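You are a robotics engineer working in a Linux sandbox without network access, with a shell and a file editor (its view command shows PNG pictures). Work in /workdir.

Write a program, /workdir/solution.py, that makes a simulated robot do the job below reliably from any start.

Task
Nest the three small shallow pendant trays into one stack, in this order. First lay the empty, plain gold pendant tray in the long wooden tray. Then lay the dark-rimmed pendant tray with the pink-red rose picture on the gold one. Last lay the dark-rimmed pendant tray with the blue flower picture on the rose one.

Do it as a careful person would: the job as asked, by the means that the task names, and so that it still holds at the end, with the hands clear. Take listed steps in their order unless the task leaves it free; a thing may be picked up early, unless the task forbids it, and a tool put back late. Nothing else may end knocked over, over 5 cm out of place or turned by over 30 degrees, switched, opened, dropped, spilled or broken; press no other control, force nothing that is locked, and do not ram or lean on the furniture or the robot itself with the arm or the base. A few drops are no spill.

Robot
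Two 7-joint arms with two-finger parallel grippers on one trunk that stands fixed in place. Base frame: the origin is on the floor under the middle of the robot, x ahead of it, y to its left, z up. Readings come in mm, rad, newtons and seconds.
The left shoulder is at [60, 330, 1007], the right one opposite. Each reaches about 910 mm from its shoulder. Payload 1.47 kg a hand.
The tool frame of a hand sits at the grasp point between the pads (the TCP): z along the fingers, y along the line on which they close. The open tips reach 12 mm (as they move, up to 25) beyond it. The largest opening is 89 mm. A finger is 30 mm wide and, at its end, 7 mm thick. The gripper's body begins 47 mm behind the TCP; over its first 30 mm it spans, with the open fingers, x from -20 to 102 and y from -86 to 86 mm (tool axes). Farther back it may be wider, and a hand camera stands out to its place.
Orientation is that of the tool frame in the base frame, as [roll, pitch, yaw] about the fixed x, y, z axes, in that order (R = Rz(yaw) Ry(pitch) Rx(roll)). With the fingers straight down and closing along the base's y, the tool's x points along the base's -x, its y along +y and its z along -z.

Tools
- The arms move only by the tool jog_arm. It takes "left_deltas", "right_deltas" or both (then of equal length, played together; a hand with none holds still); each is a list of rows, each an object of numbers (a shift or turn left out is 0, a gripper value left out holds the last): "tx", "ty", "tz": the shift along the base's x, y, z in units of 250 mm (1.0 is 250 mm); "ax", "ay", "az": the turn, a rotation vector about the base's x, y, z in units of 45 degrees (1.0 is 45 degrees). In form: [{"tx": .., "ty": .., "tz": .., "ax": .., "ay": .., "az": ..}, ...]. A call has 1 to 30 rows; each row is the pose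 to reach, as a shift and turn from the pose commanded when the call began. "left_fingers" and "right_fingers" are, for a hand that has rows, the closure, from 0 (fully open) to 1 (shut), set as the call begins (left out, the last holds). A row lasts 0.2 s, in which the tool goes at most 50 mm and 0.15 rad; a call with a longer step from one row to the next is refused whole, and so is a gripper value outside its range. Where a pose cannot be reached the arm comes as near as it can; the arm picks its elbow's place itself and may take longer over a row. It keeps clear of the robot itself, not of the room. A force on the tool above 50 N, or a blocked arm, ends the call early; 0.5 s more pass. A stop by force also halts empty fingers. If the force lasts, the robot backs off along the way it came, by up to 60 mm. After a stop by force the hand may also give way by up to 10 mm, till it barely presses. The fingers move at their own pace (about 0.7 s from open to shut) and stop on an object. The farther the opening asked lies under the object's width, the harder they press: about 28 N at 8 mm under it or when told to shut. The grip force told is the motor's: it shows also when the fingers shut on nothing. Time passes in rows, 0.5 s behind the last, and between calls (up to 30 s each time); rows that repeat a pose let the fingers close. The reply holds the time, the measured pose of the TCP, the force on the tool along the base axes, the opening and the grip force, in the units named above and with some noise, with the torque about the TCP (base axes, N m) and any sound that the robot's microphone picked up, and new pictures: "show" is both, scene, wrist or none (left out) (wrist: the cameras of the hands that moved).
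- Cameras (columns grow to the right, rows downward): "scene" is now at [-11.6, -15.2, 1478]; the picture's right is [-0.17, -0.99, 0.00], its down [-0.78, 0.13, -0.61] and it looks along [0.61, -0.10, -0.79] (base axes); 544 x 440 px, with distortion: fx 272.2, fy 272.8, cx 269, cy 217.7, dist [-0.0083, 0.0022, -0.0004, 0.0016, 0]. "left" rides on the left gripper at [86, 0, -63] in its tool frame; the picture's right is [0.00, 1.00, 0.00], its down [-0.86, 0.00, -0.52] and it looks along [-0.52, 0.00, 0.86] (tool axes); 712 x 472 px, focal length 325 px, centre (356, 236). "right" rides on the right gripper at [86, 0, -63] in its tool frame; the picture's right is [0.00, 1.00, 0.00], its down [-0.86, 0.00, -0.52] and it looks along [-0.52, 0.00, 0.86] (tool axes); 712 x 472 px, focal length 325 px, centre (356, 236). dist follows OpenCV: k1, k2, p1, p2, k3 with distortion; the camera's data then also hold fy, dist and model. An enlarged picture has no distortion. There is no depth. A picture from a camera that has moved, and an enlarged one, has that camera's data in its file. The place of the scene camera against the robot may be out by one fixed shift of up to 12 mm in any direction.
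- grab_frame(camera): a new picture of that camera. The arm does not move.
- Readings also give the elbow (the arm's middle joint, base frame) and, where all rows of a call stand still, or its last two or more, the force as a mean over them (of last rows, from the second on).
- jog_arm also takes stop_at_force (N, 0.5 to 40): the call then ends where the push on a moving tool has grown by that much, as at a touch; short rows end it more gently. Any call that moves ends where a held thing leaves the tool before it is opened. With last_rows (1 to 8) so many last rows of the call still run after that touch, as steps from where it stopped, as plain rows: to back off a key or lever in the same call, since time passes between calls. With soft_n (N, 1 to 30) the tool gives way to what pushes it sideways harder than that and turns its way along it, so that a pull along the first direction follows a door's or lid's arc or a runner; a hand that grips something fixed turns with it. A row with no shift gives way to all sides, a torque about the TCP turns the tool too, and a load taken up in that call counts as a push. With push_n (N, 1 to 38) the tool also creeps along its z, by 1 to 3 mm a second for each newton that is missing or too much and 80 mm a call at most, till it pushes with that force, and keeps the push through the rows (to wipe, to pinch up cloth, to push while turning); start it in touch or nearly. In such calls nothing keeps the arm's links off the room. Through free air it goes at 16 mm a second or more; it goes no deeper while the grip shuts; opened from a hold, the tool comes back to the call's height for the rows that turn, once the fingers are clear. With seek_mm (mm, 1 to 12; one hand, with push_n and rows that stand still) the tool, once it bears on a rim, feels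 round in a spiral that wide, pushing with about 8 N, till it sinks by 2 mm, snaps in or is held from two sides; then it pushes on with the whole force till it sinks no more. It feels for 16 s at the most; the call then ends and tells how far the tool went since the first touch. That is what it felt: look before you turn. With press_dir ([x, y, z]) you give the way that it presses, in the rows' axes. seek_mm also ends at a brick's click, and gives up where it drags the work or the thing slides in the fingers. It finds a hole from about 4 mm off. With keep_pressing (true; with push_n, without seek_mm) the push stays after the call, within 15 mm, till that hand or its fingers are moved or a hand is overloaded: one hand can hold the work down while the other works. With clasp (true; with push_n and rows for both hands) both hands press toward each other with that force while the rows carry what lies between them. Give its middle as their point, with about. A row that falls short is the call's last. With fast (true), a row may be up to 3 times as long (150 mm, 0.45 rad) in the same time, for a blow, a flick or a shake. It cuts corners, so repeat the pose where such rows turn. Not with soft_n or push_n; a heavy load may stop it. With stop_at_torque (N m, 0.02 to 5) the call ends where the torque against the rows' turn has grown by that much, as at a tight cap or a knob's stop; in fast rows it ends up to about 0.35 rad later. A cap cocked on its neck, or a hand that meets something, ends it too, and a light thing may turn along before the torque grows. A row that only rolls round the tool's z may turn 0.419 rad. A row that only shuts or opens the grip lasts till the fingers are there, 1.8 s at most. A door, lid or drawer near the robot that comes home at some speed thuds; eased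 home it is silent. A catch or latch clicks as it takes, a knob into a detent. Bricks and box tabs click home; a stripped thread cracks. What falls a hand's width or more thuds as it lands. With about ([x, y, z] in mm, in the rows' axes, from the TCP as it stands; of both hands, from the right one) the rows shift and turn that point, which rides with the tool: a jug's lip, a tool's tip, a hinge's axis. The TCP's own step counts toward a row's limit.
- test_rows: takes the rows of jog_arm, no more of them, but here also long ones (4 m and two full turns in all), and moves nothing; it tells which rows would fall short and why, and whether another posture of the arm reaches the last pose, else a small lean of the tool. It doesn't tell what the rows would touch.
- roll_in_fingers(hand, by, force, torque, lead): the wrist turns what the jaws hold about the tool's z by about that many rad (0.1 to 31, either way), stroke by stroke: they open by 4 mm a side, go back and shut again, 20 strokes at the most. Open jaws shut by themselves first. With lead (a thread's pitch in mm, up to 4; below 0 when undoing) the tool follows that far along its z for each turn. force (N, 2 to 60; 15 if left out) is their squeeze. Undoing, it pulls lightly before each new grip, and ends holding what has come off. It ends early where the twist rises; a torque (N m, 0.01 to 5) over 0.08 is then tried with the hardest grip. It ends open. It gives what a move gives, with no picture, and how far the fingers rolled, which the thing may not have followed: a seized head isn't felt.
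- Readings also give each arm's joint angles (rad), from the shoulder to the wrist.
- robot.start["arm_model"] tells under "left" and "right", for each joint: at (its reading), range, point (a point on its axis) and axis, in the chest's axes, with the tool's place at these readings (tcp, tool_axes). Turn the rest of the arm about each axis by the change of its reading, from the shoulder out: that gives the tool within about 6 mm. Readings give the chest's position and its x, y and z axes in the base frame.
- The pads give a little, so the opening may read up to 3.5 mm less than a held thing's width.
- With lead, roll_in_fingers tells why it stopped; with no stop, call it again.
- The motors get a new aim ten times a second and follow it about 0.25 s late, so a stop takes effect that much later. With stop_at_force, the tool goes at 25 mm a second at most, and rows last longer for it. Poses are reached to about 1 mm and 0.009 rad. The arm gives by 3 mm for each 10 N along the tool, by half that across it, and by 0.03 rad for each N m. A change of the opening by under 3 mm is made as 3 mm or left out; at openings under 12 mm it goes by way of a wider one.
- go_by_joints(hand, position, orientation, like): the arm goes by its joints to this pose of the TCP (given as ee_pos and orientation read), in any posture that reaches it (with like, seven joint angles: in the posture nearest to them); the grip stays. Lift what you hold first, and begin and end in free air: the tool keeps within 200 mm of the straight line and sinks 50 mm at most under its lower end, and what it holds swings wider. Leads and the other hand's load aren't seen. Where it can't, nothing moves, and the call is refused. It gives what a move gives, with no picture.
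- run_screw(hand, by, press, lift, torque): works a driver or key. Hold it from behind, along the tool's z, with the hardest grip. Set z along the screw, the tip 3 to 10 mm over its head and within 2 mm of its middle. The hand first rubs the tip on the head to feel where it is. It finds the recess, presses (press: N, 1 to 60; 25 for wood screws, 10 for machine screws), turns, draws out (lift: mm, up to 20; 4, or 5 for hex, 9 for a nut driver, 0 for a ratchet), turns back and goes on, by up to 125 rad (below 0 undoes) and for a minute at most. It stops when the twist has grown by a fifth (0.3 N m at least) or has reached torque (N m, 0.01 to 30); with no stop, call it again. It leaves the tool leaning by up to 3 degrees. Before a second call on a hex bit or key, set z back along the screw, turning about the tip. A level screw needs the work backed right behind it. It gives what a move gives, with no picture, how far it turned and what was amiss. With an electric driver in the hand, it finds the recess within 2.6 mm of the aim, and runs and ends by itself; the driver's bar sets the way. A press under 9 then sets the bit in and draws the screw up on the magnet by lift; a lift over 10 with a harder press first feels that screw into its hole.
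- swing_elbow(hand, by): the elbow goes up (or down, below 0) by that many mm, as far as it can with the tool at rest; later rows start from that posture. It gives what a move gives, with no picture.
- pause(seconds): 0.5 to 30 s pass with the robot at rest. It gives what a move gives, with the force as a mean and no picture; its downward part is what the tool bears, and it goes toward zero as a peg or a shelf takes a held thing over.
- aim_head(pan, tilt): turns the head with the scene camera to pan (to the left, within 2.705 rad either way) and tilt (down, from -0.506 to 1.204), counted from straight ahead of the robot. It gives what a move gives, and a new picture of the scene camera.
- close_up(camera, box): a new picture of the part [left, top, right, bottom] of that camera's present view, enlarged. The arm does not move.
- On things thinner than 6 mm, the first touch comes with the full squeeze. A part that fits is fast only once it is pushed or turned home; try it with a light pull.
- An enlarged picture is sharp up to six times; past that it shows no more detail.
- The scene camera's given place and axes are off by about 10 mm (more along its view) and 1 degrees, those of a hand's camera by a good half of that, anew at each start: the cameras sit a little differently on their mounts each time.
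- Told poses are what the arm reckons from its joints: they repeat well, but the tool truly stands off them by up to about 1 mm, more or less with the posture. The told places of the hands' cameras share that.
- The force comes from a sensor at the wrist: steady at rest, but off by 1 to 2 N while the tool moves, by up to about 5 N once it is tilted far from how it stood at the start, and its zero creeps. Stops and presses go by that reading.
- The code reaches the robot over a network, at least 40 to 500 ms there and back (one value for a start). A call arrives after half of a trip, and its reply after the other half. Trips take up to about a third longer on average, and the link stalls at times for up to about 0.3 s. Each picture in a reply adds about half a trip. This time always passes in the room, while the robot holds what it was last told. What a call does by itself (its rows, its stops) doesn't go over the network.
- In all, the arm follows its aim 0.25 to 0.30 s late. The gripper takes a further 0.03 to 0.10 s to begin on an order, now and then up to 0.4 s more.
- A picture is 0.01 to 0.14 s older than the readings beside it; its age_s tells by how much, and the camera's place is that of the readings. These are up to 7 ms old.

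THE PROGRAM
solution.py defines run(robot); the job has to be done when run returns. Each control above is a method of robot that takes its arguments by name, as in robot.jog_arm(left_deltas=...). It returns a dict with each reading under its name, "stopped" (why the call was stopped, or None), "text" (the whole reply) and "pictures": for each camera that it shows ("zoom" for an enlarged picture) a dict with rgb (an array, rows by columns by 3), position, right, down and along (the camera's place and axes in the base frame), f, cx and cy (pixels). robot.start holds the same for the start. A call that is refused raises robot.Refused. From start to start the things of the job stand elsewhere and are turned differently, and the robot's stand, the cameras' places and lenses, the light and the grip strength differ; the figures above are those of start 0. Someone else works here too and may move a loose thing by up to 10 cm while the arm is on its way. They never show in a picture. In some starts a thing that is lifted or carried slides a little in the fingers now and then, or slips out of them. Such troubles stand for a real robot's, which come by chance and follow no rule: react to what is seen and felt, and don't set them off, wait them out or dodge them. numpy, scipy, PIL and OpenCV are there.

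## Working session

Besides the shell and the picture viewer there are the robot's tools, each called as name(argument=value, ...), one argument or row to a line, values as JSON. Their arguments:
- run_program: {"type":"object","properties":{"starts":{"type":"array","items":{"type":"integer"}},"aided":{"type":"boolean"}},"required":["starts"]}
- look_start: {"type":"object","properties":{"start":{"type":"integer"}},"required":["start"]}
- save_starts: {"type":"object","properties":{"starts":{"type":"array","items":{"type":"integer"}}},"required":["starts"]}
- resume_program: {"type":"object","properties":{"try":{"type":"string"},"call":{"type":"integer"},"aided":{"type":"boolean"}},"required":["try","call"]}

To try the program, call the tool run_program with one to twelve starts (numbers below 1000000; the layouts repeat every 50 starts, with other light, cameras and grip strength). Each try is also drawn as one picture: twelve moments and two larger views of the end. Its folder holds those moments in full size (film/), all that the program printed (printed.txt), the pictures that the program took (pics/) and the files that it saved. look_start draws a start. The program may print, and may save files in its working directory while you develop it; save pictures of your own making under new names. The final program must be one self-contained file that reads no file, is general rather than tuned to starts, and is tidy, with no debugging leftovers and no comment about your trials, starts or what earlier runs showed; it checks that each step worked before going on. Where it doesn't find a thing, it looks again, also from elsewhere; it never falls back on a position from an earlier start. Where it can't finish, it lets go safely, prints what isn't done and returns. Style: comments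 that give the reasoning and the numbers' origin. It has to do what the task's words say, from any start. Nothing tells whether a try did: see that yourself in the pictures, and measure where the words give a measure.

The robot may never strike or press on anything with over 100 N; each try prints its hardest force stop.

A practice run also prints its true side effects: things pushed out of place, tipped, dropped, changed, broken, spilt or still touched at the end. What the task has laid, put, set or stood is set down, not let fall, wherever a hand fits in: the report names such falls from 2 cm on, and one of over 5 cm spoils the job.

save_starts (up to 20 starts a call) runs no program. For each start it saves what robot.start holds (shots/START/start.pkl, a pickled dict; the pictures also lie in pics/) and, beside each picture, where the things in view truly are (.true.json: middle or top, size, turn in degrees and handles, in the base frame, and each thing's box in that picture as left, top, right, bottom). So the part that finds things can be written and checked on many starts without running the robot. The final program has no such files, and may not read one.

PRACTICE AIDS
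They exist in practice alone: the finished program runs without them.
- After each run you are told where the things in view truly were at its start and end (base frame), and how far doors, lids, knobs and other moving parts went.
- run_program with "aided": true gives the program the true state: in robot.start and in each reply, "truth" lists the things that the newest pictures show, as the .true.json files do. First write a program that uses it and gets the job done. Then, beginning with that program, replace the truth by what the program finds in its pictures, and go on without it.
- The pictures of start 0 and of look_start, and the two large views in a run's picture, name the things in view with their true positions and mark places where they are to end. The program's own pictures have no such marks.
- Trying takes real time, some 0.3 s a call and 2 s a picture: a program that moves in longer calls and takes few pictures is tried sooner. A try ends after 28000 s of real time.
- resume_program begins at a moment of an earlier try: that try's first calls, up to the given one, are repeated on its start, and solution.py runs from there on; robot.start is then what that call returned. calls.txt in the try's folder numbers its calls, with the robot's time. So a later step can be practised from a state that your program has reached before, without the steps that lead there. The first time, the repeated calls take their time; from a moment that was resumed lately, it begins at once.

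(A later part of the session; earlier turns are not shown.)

run_program(
  starts=[9020,9103,9147,9211,9264,9338,9405,9442,9517,9583,9609,9699],
  aided=false,
)

```text
start 9020: the program ran to its end; ended at 315 s after 174 calls; force stops 0; side effects: none; picture: runs/044_start9020/film.png
truly, at the start (base frame, mm): empty pendant tray middle [677.0, -106.0, 761.0], turned 136.0 degrees; work tray top [779.0, -18.0, 764.0], turned -89.0 degrees; rose pendant middle [595.0, 65.0, 761.0], turned -58.0 degrees; bluebell pendant middle [829.0, -192.0, 761.0], turned -176.0 degrees; wooden work tray middle [779.0, -18.0, 767.0], turned -89.0 degrees
truly, at the end (base frame, mm): empty pendant tray middle [770.0, -82.0, 765.0], turned 178.0 degrees; work tray top [779.0, -18.0, 764.0], turned -89.0 degrees; rose pendant middle [770.0, -82.0, 768.0], turned 176.0 degrees; bluebell pendant middle [770.0, -74.0, 771.0], turned -10.0 degrees
truly, parts that move: heat tool switch slides from 0 (shut) to 10 (open) mm: 0 at the start, 0 to 0 on the way, 0 at the end
Looking again: the gold pendant is not in the fingers
Looking again: the rose pendant is not in the fingers
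Looking again: the rose pendant is not in the fingers
The three pendant trays are nested in the wooden tray.

start 9103: the program ran to its end; ended at 218 s after 152 calls; force stops 0; side effects: none; picture: runs/044_start9103/film.png
truly, at the start (base frame, mm): empty pendant tray middle [740.0, -309.0, 761.0], turned -172.0 degrees; work tray top [680.0, -72.0, 764.0], turned -84.0 degrees; rose pendant middle [716.0, 113.0, 761.0], turned 93.0 degrees; bluebell pendant middle [538.0, -422.0, 761.0], turned -72.0 degrees; wooden work tray middle [680.0, -72.0, 767.0], turned -84.0 degrees
truly, at the end (base frame, mm): empty pendant tray middle [683.0, -75.0, 765.0], turned -172.0 degrees; work tray top [680.0, -72.0, 764.0], turned -84.0 degrees; rose pendant middle [683.0, -67.0, 768.0], turned -3.0 degrees; bluebell pendant middle [684.0, -67.0, 771.0], turned -17.0 degrees; kraft price tag middle [802.0, 710.0, 760.0], turned -90.0 degrees
truly, parts that move: punch lever turns from -18 (shut) to 8 (open) degrees: -18 at the start, -18 to -18 on the way, -18 at the end; punch drawer slides from 0 (shut) to 135 (open) mm: 0 at the start, 0 to 0 on the way, 0 at the end; punch ram slides from -18 (shut) to 8 (open) mm: -17.6 at the start, -17.6 to -17.6 on the way, -17.6 at the end
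The three pendant trays are nested in the wooden tray.

start 9147: the program ran to its end; ended at 170 s after 128 calls; force stops 0; side effects: none; picture: runs/044_start9147/film.png
truly, at the start (base frame, mm): empty pendant tray middle [609.0, -388.0, 761.0], turned -35.0 degrees; work tray top [623.0, 62.0, 764.0], turned -168.0 degrees; rose pendant middle [595.0, 383.0, 761.0], turned -160.0 degrees; bluebell pendant middle [741.0, -375.0, 761.0], turned -68.0 degrees; flat glue brush middle [858.0, -285.0, 764.0], turned 73.0 degrees; navy backing disc middle [862.0, -91.0, 761.0], turned -90.0 degrees; wooden work tray middle [623.0, 62.0, 767.0], turned -168.0 degrees; felt-faced presser middle [930.0, -335.0, 792.0], turned -90.0 degrees; lid middle [975.0, -255.0, 830.0], turned -90.0 degrees; decoupage glue jar middle [975.0, -255.0, 796.0], turned -90.0 degrees; ink-stained scrap paper middle [903.0, -35.0, 760.0], its own corners [[830.0, 48.0, 760.0], [829.0, -118.0, 763.0], [975.0, -119.0, 760.0], [976.0, 47.0, 763.0]], 100% lying open; ochre-inked charm middle [861.0, 47.0, 764.0], turned -52.0 degrees; heat tool switch middle [880.0, -555.0, 814.0], slid to 0.0 (shut 0.0, open 10.0); craft heat tool middle [880.0, -531.0, 786.0], turned -90.0 degrees
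truly, at the end (base frame, mm): empty pendant tray middle [616.0, 59.0, 765.0], turned 103.0 degrees; work tray top [623.0, 62.0, 764.0], turned -168.0 degrees; rose pendant middle [616.0, 57.0, 768.0], turned 123.0 degrees; bluebell pendant middle [616.0, 60.0, 771.0], turned 95.0 degrees; kraft price tag middle [802.0, 710.0, 760.0], turned -90.0 degrees
truly, parts that move: heat tool switch slides from 0 (shut) to 10 (open) mm: 0 at the start, 0 to 0 on the way, 0 at the end; punch drawer slides from 0 (shut) to 135 (open) mm: 0 at the start, 0 to 0 on the way, 0 at the end; punch lever turns from -18 (shut) to 8 (open) degrees: -18 at the start, -18 to -18 on the way, -18 at the end; punch ram slides from -18 (shut) to 8 (open) mm: -17.6 at the start, -17.6 to -17.6 on the way, -17.6 at the end
The three pendant trays are nested in the wooden tray.

start 9211: the program ran to its end; ended at 298 s after 214 calls; force stops 0; side effects: none; picture: runs/044_start9211/film.png
truly, at the start (base frame, mm): empty pendant tray middle [517.0, 11.0, 761.0], turned -115.0 degrees; work tray top [594.0, 178.0, 764.0], turned -169.0 degrees; rose pendant middle [687.0, 323.0, 761.0], turned -141.0 degrees; bluebell pendant middle [561.0, -208.0, 761.0], turned 109.0 degrees; wooden work tray middle [594.0, 178.0, 767.0], turned -169.0 degrees; navy backing disc middle [812.0, -90.0, 761.0], turned -90.0 degrees; ochre-inked charm middle [811.0, 47.0, 764.0], turned -52.0 degrees
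truly, at the end (base frame, mm): empty pendant tray middle [548.0, 171.0, 765.0], turned -99.0 degrees; work tray top [590.0, 180.0, 764.0], turned -169.0 degrees; rose pendant middle [540.0, 170.0, 768.0], turned 111.0 degrees; bluebell pendant middle [541.0, 168.0, 771.0], turned 143.0 degrees; kraft price tag middle [752.0, 710.0, 760.0], turned -90.0 degrees; kraft price tag middle [755.0, 795.0, 760.0], turned -90.0 degrees; heat tool switch middle [830.0, -555.0, 814.0], slid to 0.0 (shut 0.0, open 10.0); plywood round middle [810.0, 590.0, 761.0], turned -50.0 degrees
truly, parts that move: heat tool switch slides from 0 (shut) to 10 (open) mm: 0 at the start, 0 to 0 on the way, 0 at the end; punch lever turns from -18 (shut) to 8 (open) degrees: -18 at the start, -18 to -18 on the way, -18 at the end; punch drawer slides from 0 (shut) to 135 (open) mm: 0 at the start, 0 to 0 on the way, 0 at the end; punch ram slides from -18 (shut) to 8 (open) mm: -17.6 at the start, -17.6 to -17.6 on the way, -17.6 at the end
Looking again: the rose pendant is not in the fingers
Looking again: the blue flower pendant is not in the fingers
Looking again: the blue flower pendant is not in the fingers
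The three pendant trays are nested in the wooden tray.

start 9264: the program ran to its end; ended at 276 s after 176 calls; force stops 0; side effects: none; picture: runs/044_start9264/film.png
truly, at the start (base frame, mm): empty pendant tray middle [606.0, -24.0, 761.0], turned 140.0 degrees; work tray top [739.0, 61.0, 764.0], turned -87.0 degrees; rose pendant middle [644.0, 180.0, 761.0], turned 5.0 degrees; bluebell pendant middle [603.0, -195.0, 761.0], turned 19.0 degrees; wooden work tray middle [739.0, 61.0, 767.0], turned -87.0 degrees
truly, at the end (base frame, mm): empty pendant tray middle [727.0, 111.0, 765.0], turned -175.0 degrees; work tray top [739.0, 61.0, 764.0], turned -87.0 degrees; rose pendant middle [725.0, 112.0, 768.0], turned 148.0 degrees; bluebell pendant middle [726.0, 119.0, 771.0], turned 4.0 degrees
truly, parts that move: punch drawer slides from 0 (shut) to 135 (open) mm: 0 at the start, 0 to 0 on the way, 0 at the end; punch lever turns from -18 (shut) to 8 (open) degrees: -18 at the start, -18 to -18 on the way, -18 at the end; punch ram slides from -18 (shut) to 8 (open) mm: -17.6 at the start, -17.6 to -17.6 on the way, -17.6 at the end
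Looking again: the fingers did not come down beside the pendant
The three pendant trays are nested in the wooden tray.

start 9338: the program ran to its end; ended at 308 s after 221 calls; force stops 0; side effects: none; picture: runs/044_start9338/film.png
truly, at the start (base frame, mm): empty pendant tray middle [604.0, -127.0, 761.0], turned 141.0 degrees; work tray top [663.0, 163.0, 764.0], turned 68.0 degrees; rose pendant middle [640.0, 458.0, 761.0], turned 55.0 degrees; bluebell pendant middle [777.0, -273.0, 761.0], turned -180.0 degrees; wooden work tray middle [663.0, 163.0, 767.0], turned 68.0 degrees
truly, at the end (base frame, mm): empty pendant tray middle [664.0, 159.0, 765.0], turned 165.0 degrees; work tray top [665.0, 163.0, 764.0], turned 67.0 degrees; rose pendant middle [668.0, 166.0, 768.0], turned -22.0 degrees; bluebell pendant middle [665.0, 159.0, 771.0], turned 155.0 degrees
truly, parts that move: punch drawer slides from 0 (shut) to 135 (open) mm: 0 at the start, 0 to 0 on the way, 0 at the end; punch lever turns from -18 (shut) to 8 (open) degrees: -18 at the start, -18 to -18 on the way, -18 at the end; punch ram slides from -18 (shut) to 8 (open) mm: -17.6 at the start, -17.6 to -17.6 on the way, -17.6 at the end
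Looking again: the rose pendant is not in the fingers
Looking again: the blue flower pendant is not in the fingers
The three pendant trays are nested in the wooden tray.

start 9405: the program ran to its end; ended at 226 s after 162 calls; force stops 0; side effects: none; picture: runs/044_start9405/film.png
truly, at the start (base frame, mm): empty pendant tray middle [778.0, -70.0, 761.0], turned -110.0 degrees; work tray top [619.0, 67.0, 764.0], turned -91.0 degrees; rose pendant middle [736.0, 218.0, 761.0], turned 30.0 degrees; bluebell pendant middle [539.0, -286.0, 761.0], turned -18.0 degrees; wooden work tray middle [619.0, 67.0, 767.0], turned -91.0 degrees; ochre-inked charm middle [861.0, 47.0, 764.0], turned -52.0 degrees
truly, at the end (base frame, mm): empty pendant tray middle [619.0, 66.0, 765.0], turned 179.0 degrees; work tray top [619.0, 67.0, 764.0], turned -91.0 degrees; rose pendant middle [618.0, 75.0, 768.0], turned 15.0 degrees; bluebell pendant middle [620.0, 74.0, 771.0], turned -6.0 degrees; kraft price tag middle [802.0, 710.0, 760.0], turned -90.0 degrees
truly, parts that move: punch drawer slides from 0 (shut) to 135 (open) mm: 0 at the start, 0 to 0 on the way, 0 at the end; punch lever turns from -18 (shut) to 8 (open) degrees: -18 at the start, -18 to -18 on the way, -18 at the end; punch ram slides from -18 (shut) to 8 (open) mm: -17.6 at the start, -17.6 to -17.6 on the way, -17.6 at the end
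Looking again: the gold pendant is not where it was seen
The three pendant trays are nested in the wooden tray.

start 9442: the program ran to its end; ended at 379 s after 246 calls; force stops 0; side effects: none; picture: runs/044_start9442/film.png
truly, at the start (base frame, mm): empty pendant tray middle [587.0, -387.0, 761.0], turned -79.0 degrees; work tray top [691.0, 216.0, 764.0], turned -153.0 degrees; rose pendant middle [600.0, 61.0, 761.0], turned -170.0 degrees; bluebell pendant middle [733.0, -157.0, 761.0], turned -96.0 degrees; wooden work tray middle [691.0, 216.0, 767.0], turned -153.0 degrees; ochre-inked charm middle [911.0, 46.0, 764.0], turned -52.0 degrees
truly, at the end (base frame, mm): empty pendant tray middle [699.0, 217.0, 765.0], turned -93.0 degrees; work tray top [691.0, 216.0, 764.0], turned -153.0 degrees; rose pendant middle [693.0, 214.0, 768.0], turned 135.0 degrees; bluebell pendant middle [699.0, 217.0, 771.0], turned -70.0 degrees
truly, parts that move: punch lever turns from -18 (shut) to 8 (open) degrees: -18 at the start, -18 to -18 on the way, -18 at the end; punch drawer slides from 0 (shut) to 135 (open) mm: 0 at the start, 0 to 0 on the way, 0 at the end; punch ram slides from -18 (shut) to 8 (open) mm: -17.6 at the start, -17.6 to -17.6 on the way, -17.6 at the end
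Looking again: the gold pendant is not in the fingers
The three pendant trays are nested in the wooden tray.

start 9517: the program ran to its end; ended at 230 s after 178 calls; force stops 0; side effects: none; picture: runs/044_start9517/film.png
truly, at the start (base frame, mm): empty pendant tray middle [656.0, -163.0, 761.0], turned 148.0 degrees; work tray top [633.0, 43.0, 764.0], turned -74.0 degrees; rose pendant middle [492.0, 425.0, 761.0], turned 55.0 degrees; bluebell pendant middle [619.0, -344.0, 761.0], turned -124.0 degrees; wooden work tray middle [633.0, 43.0, 767.0], turned -74.0 degrees; ochre-inked charm middle [811.0, 47.0, 764.0], turned -52.0 degrees; punch drawer middle [832.0, 385.0, 770.0], slid to 0.0 (shut 0.0, open 135.0)
truly, at the end (base frame, mm): empty pendant tray middle [635.0, 37.0, 765.0], turned -136.0 degrees; work tray top [638.0, 41.0, 764.0], turned -72.0 degrees; rose pendant middle [632.0, 44.0, 768.0], turned 21.0 degrees; bluebell pendant middle [636.0, 38.0, 771.0], turned -140.0 degrees; kraft price tag middle [752.0, 710.0, 760.0], turned -90.0 degrees; kraft price tag middle [755.0, 795.0, 760.0], turned -90.0 degrees; heat tool switch middle [830.0, -555.0, 814.0], slid to 0.0 (shut 0.0, open 10.0); plywood round middle [810.0, 590.0, 761.0], turned -50.0 degrees
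truly, parts that move: punch drawer slides from 0 (shut) to 135 (open) mm: 0 at the start, 0 to 0 on the way, 0 at the end; heat tool switch slides from 0 (shut) to 10 (open) mm: 0 at the start, 0 to 0 on the way, 0 at the end; punch lever turns from -18 (shut) to 8 (open) degrees: -18 at the start, -18 to -18 on the way, -18 at the end; punch ram slides from -18 (shut) to 8 (open) mm: -17.6 at the start, -17.6 to -17.6 on the way, -17.6 at the end
Looking again: the gold pendant is not in the fingers
Looking again: the gold pendant is not in the fingers
Looking again: the gold pendant is not in the fingers
The three pendant trays are nested in the wooden tray.

start 9583: the program ran to its end; ended at 207 s after 147 calls; force stops 0; side effects: none; picture: runs/044_start9583/film.png
truly, at the start (base frame, mm): empty pendant tray middle [512.0, -281.0, 761.0], turned 110.0 degrees; work tray top [632.0, 25.0, 764.0], turned 86.0 degrees; rose pendant middle [706.0, 335.0, 761.0], turned -132.0 degrees; bluebell pendant middle [624.0, -218.0, 761.0], turned -74.0 degrees; wooden work tray middle [632.0, 25.0, 767.0], turned 86.0 degrees; flat glue brush middle [808.0, -285.0, 764.0], turned 73.0 degrees; ochre-inked charm middle [811.0, 47.0, 764.0], turned -52.0 degrees; felt-faced presser middle [880.0, -335.0, 792.0], turned -90.0 degrees; navy backing disc middle [812.0, -91.0, 761.0], turned -90.0 degrees; lid middle [925.0, -255.0, 830.0], turned -90.0 degrees; finished flower charm middle [893.0, 121.0, 764.0], turned -62.0 degrees; punch lever middle [873.0, 385.0, 870.0], turned to -18.0 degrees (shut -18.0, open 8.0); decoupage glue jar middle [925.0, -255.0, 796.0], turned -90.0 degrees; ink-stained scrap paper middle [853.0, -35.0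, 760.0], its own corners [[780.0, 48.0, 760.0], [779.0, -118.0, 763.0], [925.0, -119.0, 760.0], [926.0, 47.0, 763.0]], 100% lying open; punch drawer middle [832.0, 385.0, 770.0], slid to 0.0 (shut 0.0, open 135.0); twine loop middle [914.0, 148.0, 761.0]
truly, at the end (base frame, mm): empty pendant tray middle [631.0, 31.0, 765.0], turned 18.0 degrees; work tray top [632.0, 25.0, 764.0], turned 86.0 degrees; rose pendant middle [633.0, 24.0, 768.0], turned -166.0 degrees; bluebell pendant middle [634.0, 31.0, 771.0], turned -27.0 degrees; kraft price tag middle [752.0, 710.0, 760.0], turned -90.0 degrees; kraft price tag middle [755.0, 795.0, 760.0], turned -90.0 degrees; heat tool switch middle [830.0, -555.0, 814.0], slid to 0.0 (shut 0.0, open 10.0); plywood round middle [810.0, 590.0, 761.0], turned -50.0 degrees
truly, parts that move: punch lever turns from -18 (shut) to 8 (open) degrees: -18 at the start, -18 to -18 on the way, -18 at the end; punch drawer slides from 0 (shut) to 135 (open) mm: 0 at the start, 0 to 0 on the way, 0 at the end; heat tool switch slides from 0 (shut) to 10 (open) mm: 0 at the start, 0 to 0 on the way, 0 at the end; punch ram slides from -18 (shut) to 8 (open) mm: -17.6 at the start, -17.6 to -17.6 on the way, -17.6 at the end
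The three pendant trays are nested in the wooden tray.

start 9609: the program ran to its end; ended at 300 s after 207 calls; force stops 0; side effects: none; picture: runs/044_start9609/film.png
truly, at the start (base frame, mm): empty pendant tray middle [685.0, -313.0, 761.0], turned 154.0 degrees; work tray top [576.0, 27.0, 764.0], turned 97.0 degrees; rose pendant middle [593.0, 379.0, 761.0], turned -6.0 degrees; bluebell pendant middle [615.0, -237.0, 761.0], turned -102.0 degrees; wooden work tray middle [576.0, 27.0, 767.0], turned 97.0 degrees
truly, at the end (base frame, mm): empty pendant tray middle [575.0, 25.0, 765.0], turned -175.0 degrees; work tray top [577.0, 36.0, 764.0], turned 97.0 degrees; rose pendant middle [577.0, 33.0, 768.0], turned -16.0 degrees; bluebell pendant middle [578.0, 26.0, 771.0], turned -146.0 degrees; kraft price tag middle [752.0, 710.0, 760.0], turned -90.0 degrees; kraft price tag middle [755.0, 795.0, 760.0], turned -90.0 degrees; heat tool switch middle [830.0, -555.0, 814.0], slid to 0.0 (shut 0.0, open 10.0); plywood round middle [810.0, 590.0, 761.0], turned -50.0 degrees
truly, parts that move: heat tool switch slides from 0 (shut) to 10 (open) mm: 0 at the start, 0 to 0 on the way, 0 at the end; punch drawer slides from 0 (shut) to 135 (open) mm: 0 at the start, 0 to 0 on the way, 0 at the end; punch lever turns from -18 (shut) to 8 (open) degrees: -18 at the start, -18 to -18 on the way, -18 at the end; punch ram slides from -18 (shut) to 8 (open) mm: -17.6 at the start, -17.6 to -17.6 on the way, -17.6 at the end
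Looking again: the gold pendant is not where it was seen
Looking again: the gold pendant is not in the fingers
The three pendant trays are nested in the wooden tray.

start 9699: the program ran to its end; ended at 216 s after 145 calls; force stops 0; side effects: none; picture: runs/044_start9699/film.png
truly, at the start (base frame, mm): empty pendant tray middle [772.0, -183.0, 761.0], turned -139.0 degrees; work tray top [670.0, -28.0, 764.0], turned 99.0 degrees; rose pendant middle [776.0, 363.0, 761.0], turned 76.0 degrees; bluebell pendant middle [550.0, 16.0, 761.0], turned -150.0 degrees
truly, at the end (base frame, mm): empty pendant tray middle [667.0, -20.0, 765.0], turned -177.0 degrees; work tray top [670.0, -28.0, 764.0], turned 99.0 degrees; rose pendant middle [667.0, -12.0, 768.0], turned 0.0 degrees; bluebell pendant middle [667.0, -20.0, 771.0], turned 167.0 degrees; kraft price tag middle [802.0, 760.0, 760.0], turned -90.0 degrees
truly, parts that move: heat tool switch slides from 0 (shut) to 10 (open) mm: 0 at the start, 0 to 0 on the way, 0 at the end; punch lever turns from -18 (shut) to 8 (open) degrees: -18 at the start, -18 to -18 on the way, -18 at the end; punch drawer slides from 0 (shut) to 135 (open) mm: 0 at the start, 0 to 0 on the way, 0 at the end; punch ram slides from -18 (shut) to 8 (open) mm: -17.6 at the start, -17.6 to -17.6 on the way, -17.6 at the end
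The three pendant trays are nested in the wooden tray.
```

```bash
cd /workdir && cat chk2.py && python chk2.py <<'E'
9020 770 -82 178 770 -82 176 770 -74 -10
9103 683 -75 -172 683 -67 -3 684 -67 -17
9147 616 59 103 616 57 123 616 60 95
9211 548 171 -99 540 170 111 541 168 143
9264 727 111 -175 725 112 148 726 119 4
9338 664 159 165 668 166 -22 665 159 155
9405 619 66 179 618 75 15 620 74 -6
9442 699 217 -93 693 214 135 699 217 -70
9517 635 37 -136 632 44 21 636 38 -140
9583 631 31 18 633 24 -166 634 31 -27
9609 575 25 -175 577 33 -16 578 26 -146
9699 667 -20 -177 667 -12 0 667 -20 167
E
diff solution.py dev/sol.py && echo same; grep -n "open(\|truth\|imwrite\|pickle" solution.py; awk 'length>120' solution.py | wc -l
```

```text
import sys,numpy as np
# start gx gy gturn rx ry rturn bx by bturn
for l in sys.stdin:
    v=[float(x) for x in l.split()]
    P=[np.array(v[i:i+2])-4*np.array([np.cos(np.radians(v[i+2]+90)),np.sin(np.radians(v[i+2]+90))]) for i in (1,4,7)]
    print(int(v[0]),'%.1f %.1f'%(np.linalg.norm(P[1]-P[0]),np.linalg.norm(P[2]-P[1])),end='; ')
9020 0.1 1.0; 9103 0.4 0.2; 9147 0.9 1.3; 9211 0.4 0.4; 9264 0.6 0.9; 9338 1.6 0.4; 9405 1.1 1.2; 9442 0.9 1.3; 9517 1.3 0.8; 9583 0.7 0.5; 9609 1.3 0.2; 9699 0.2 0.9; same
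0
```

View /workdir/runs/044_start9211/film.png

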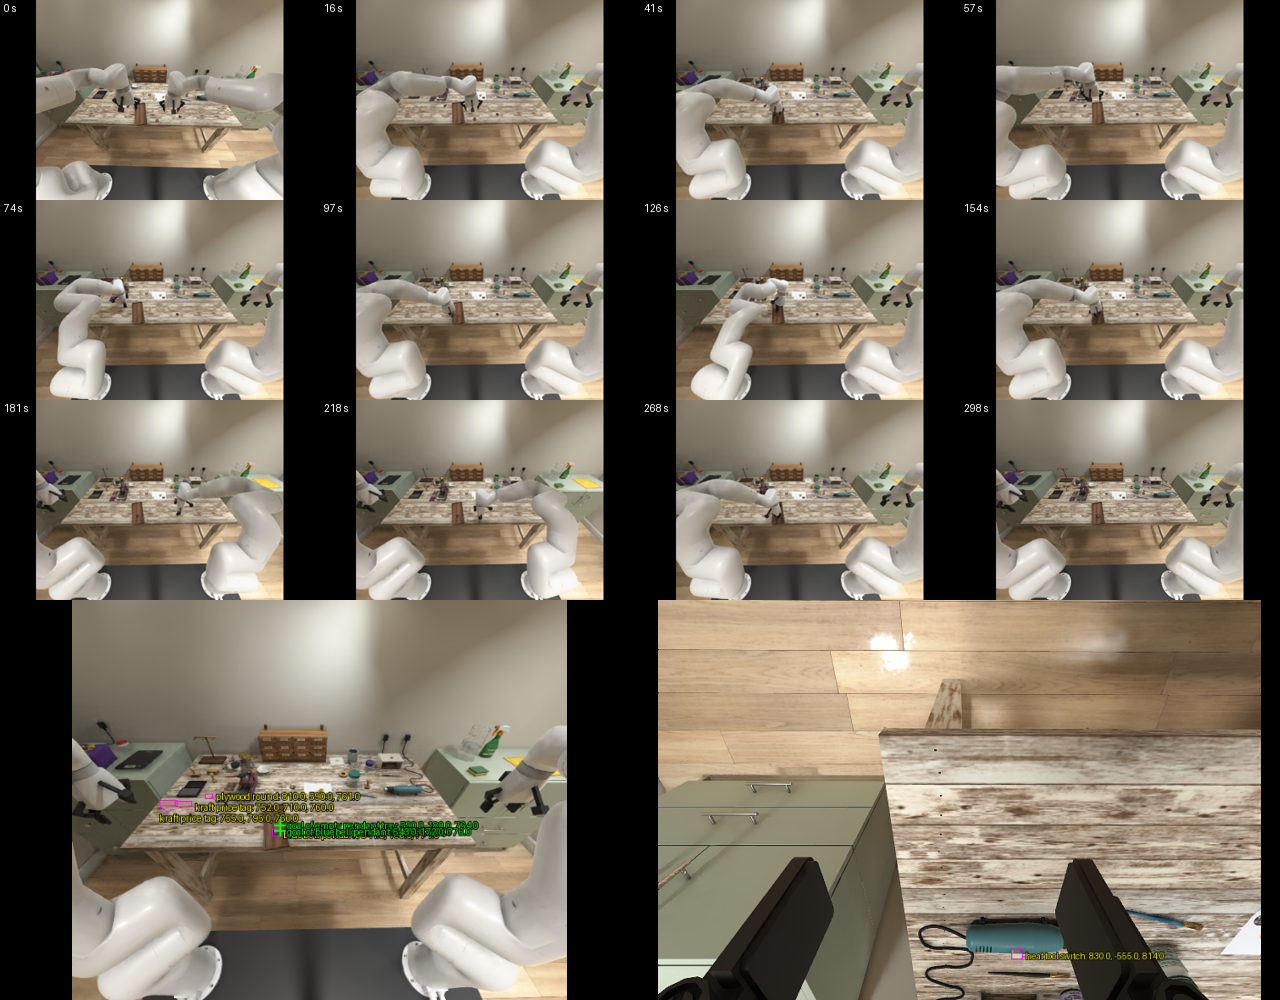

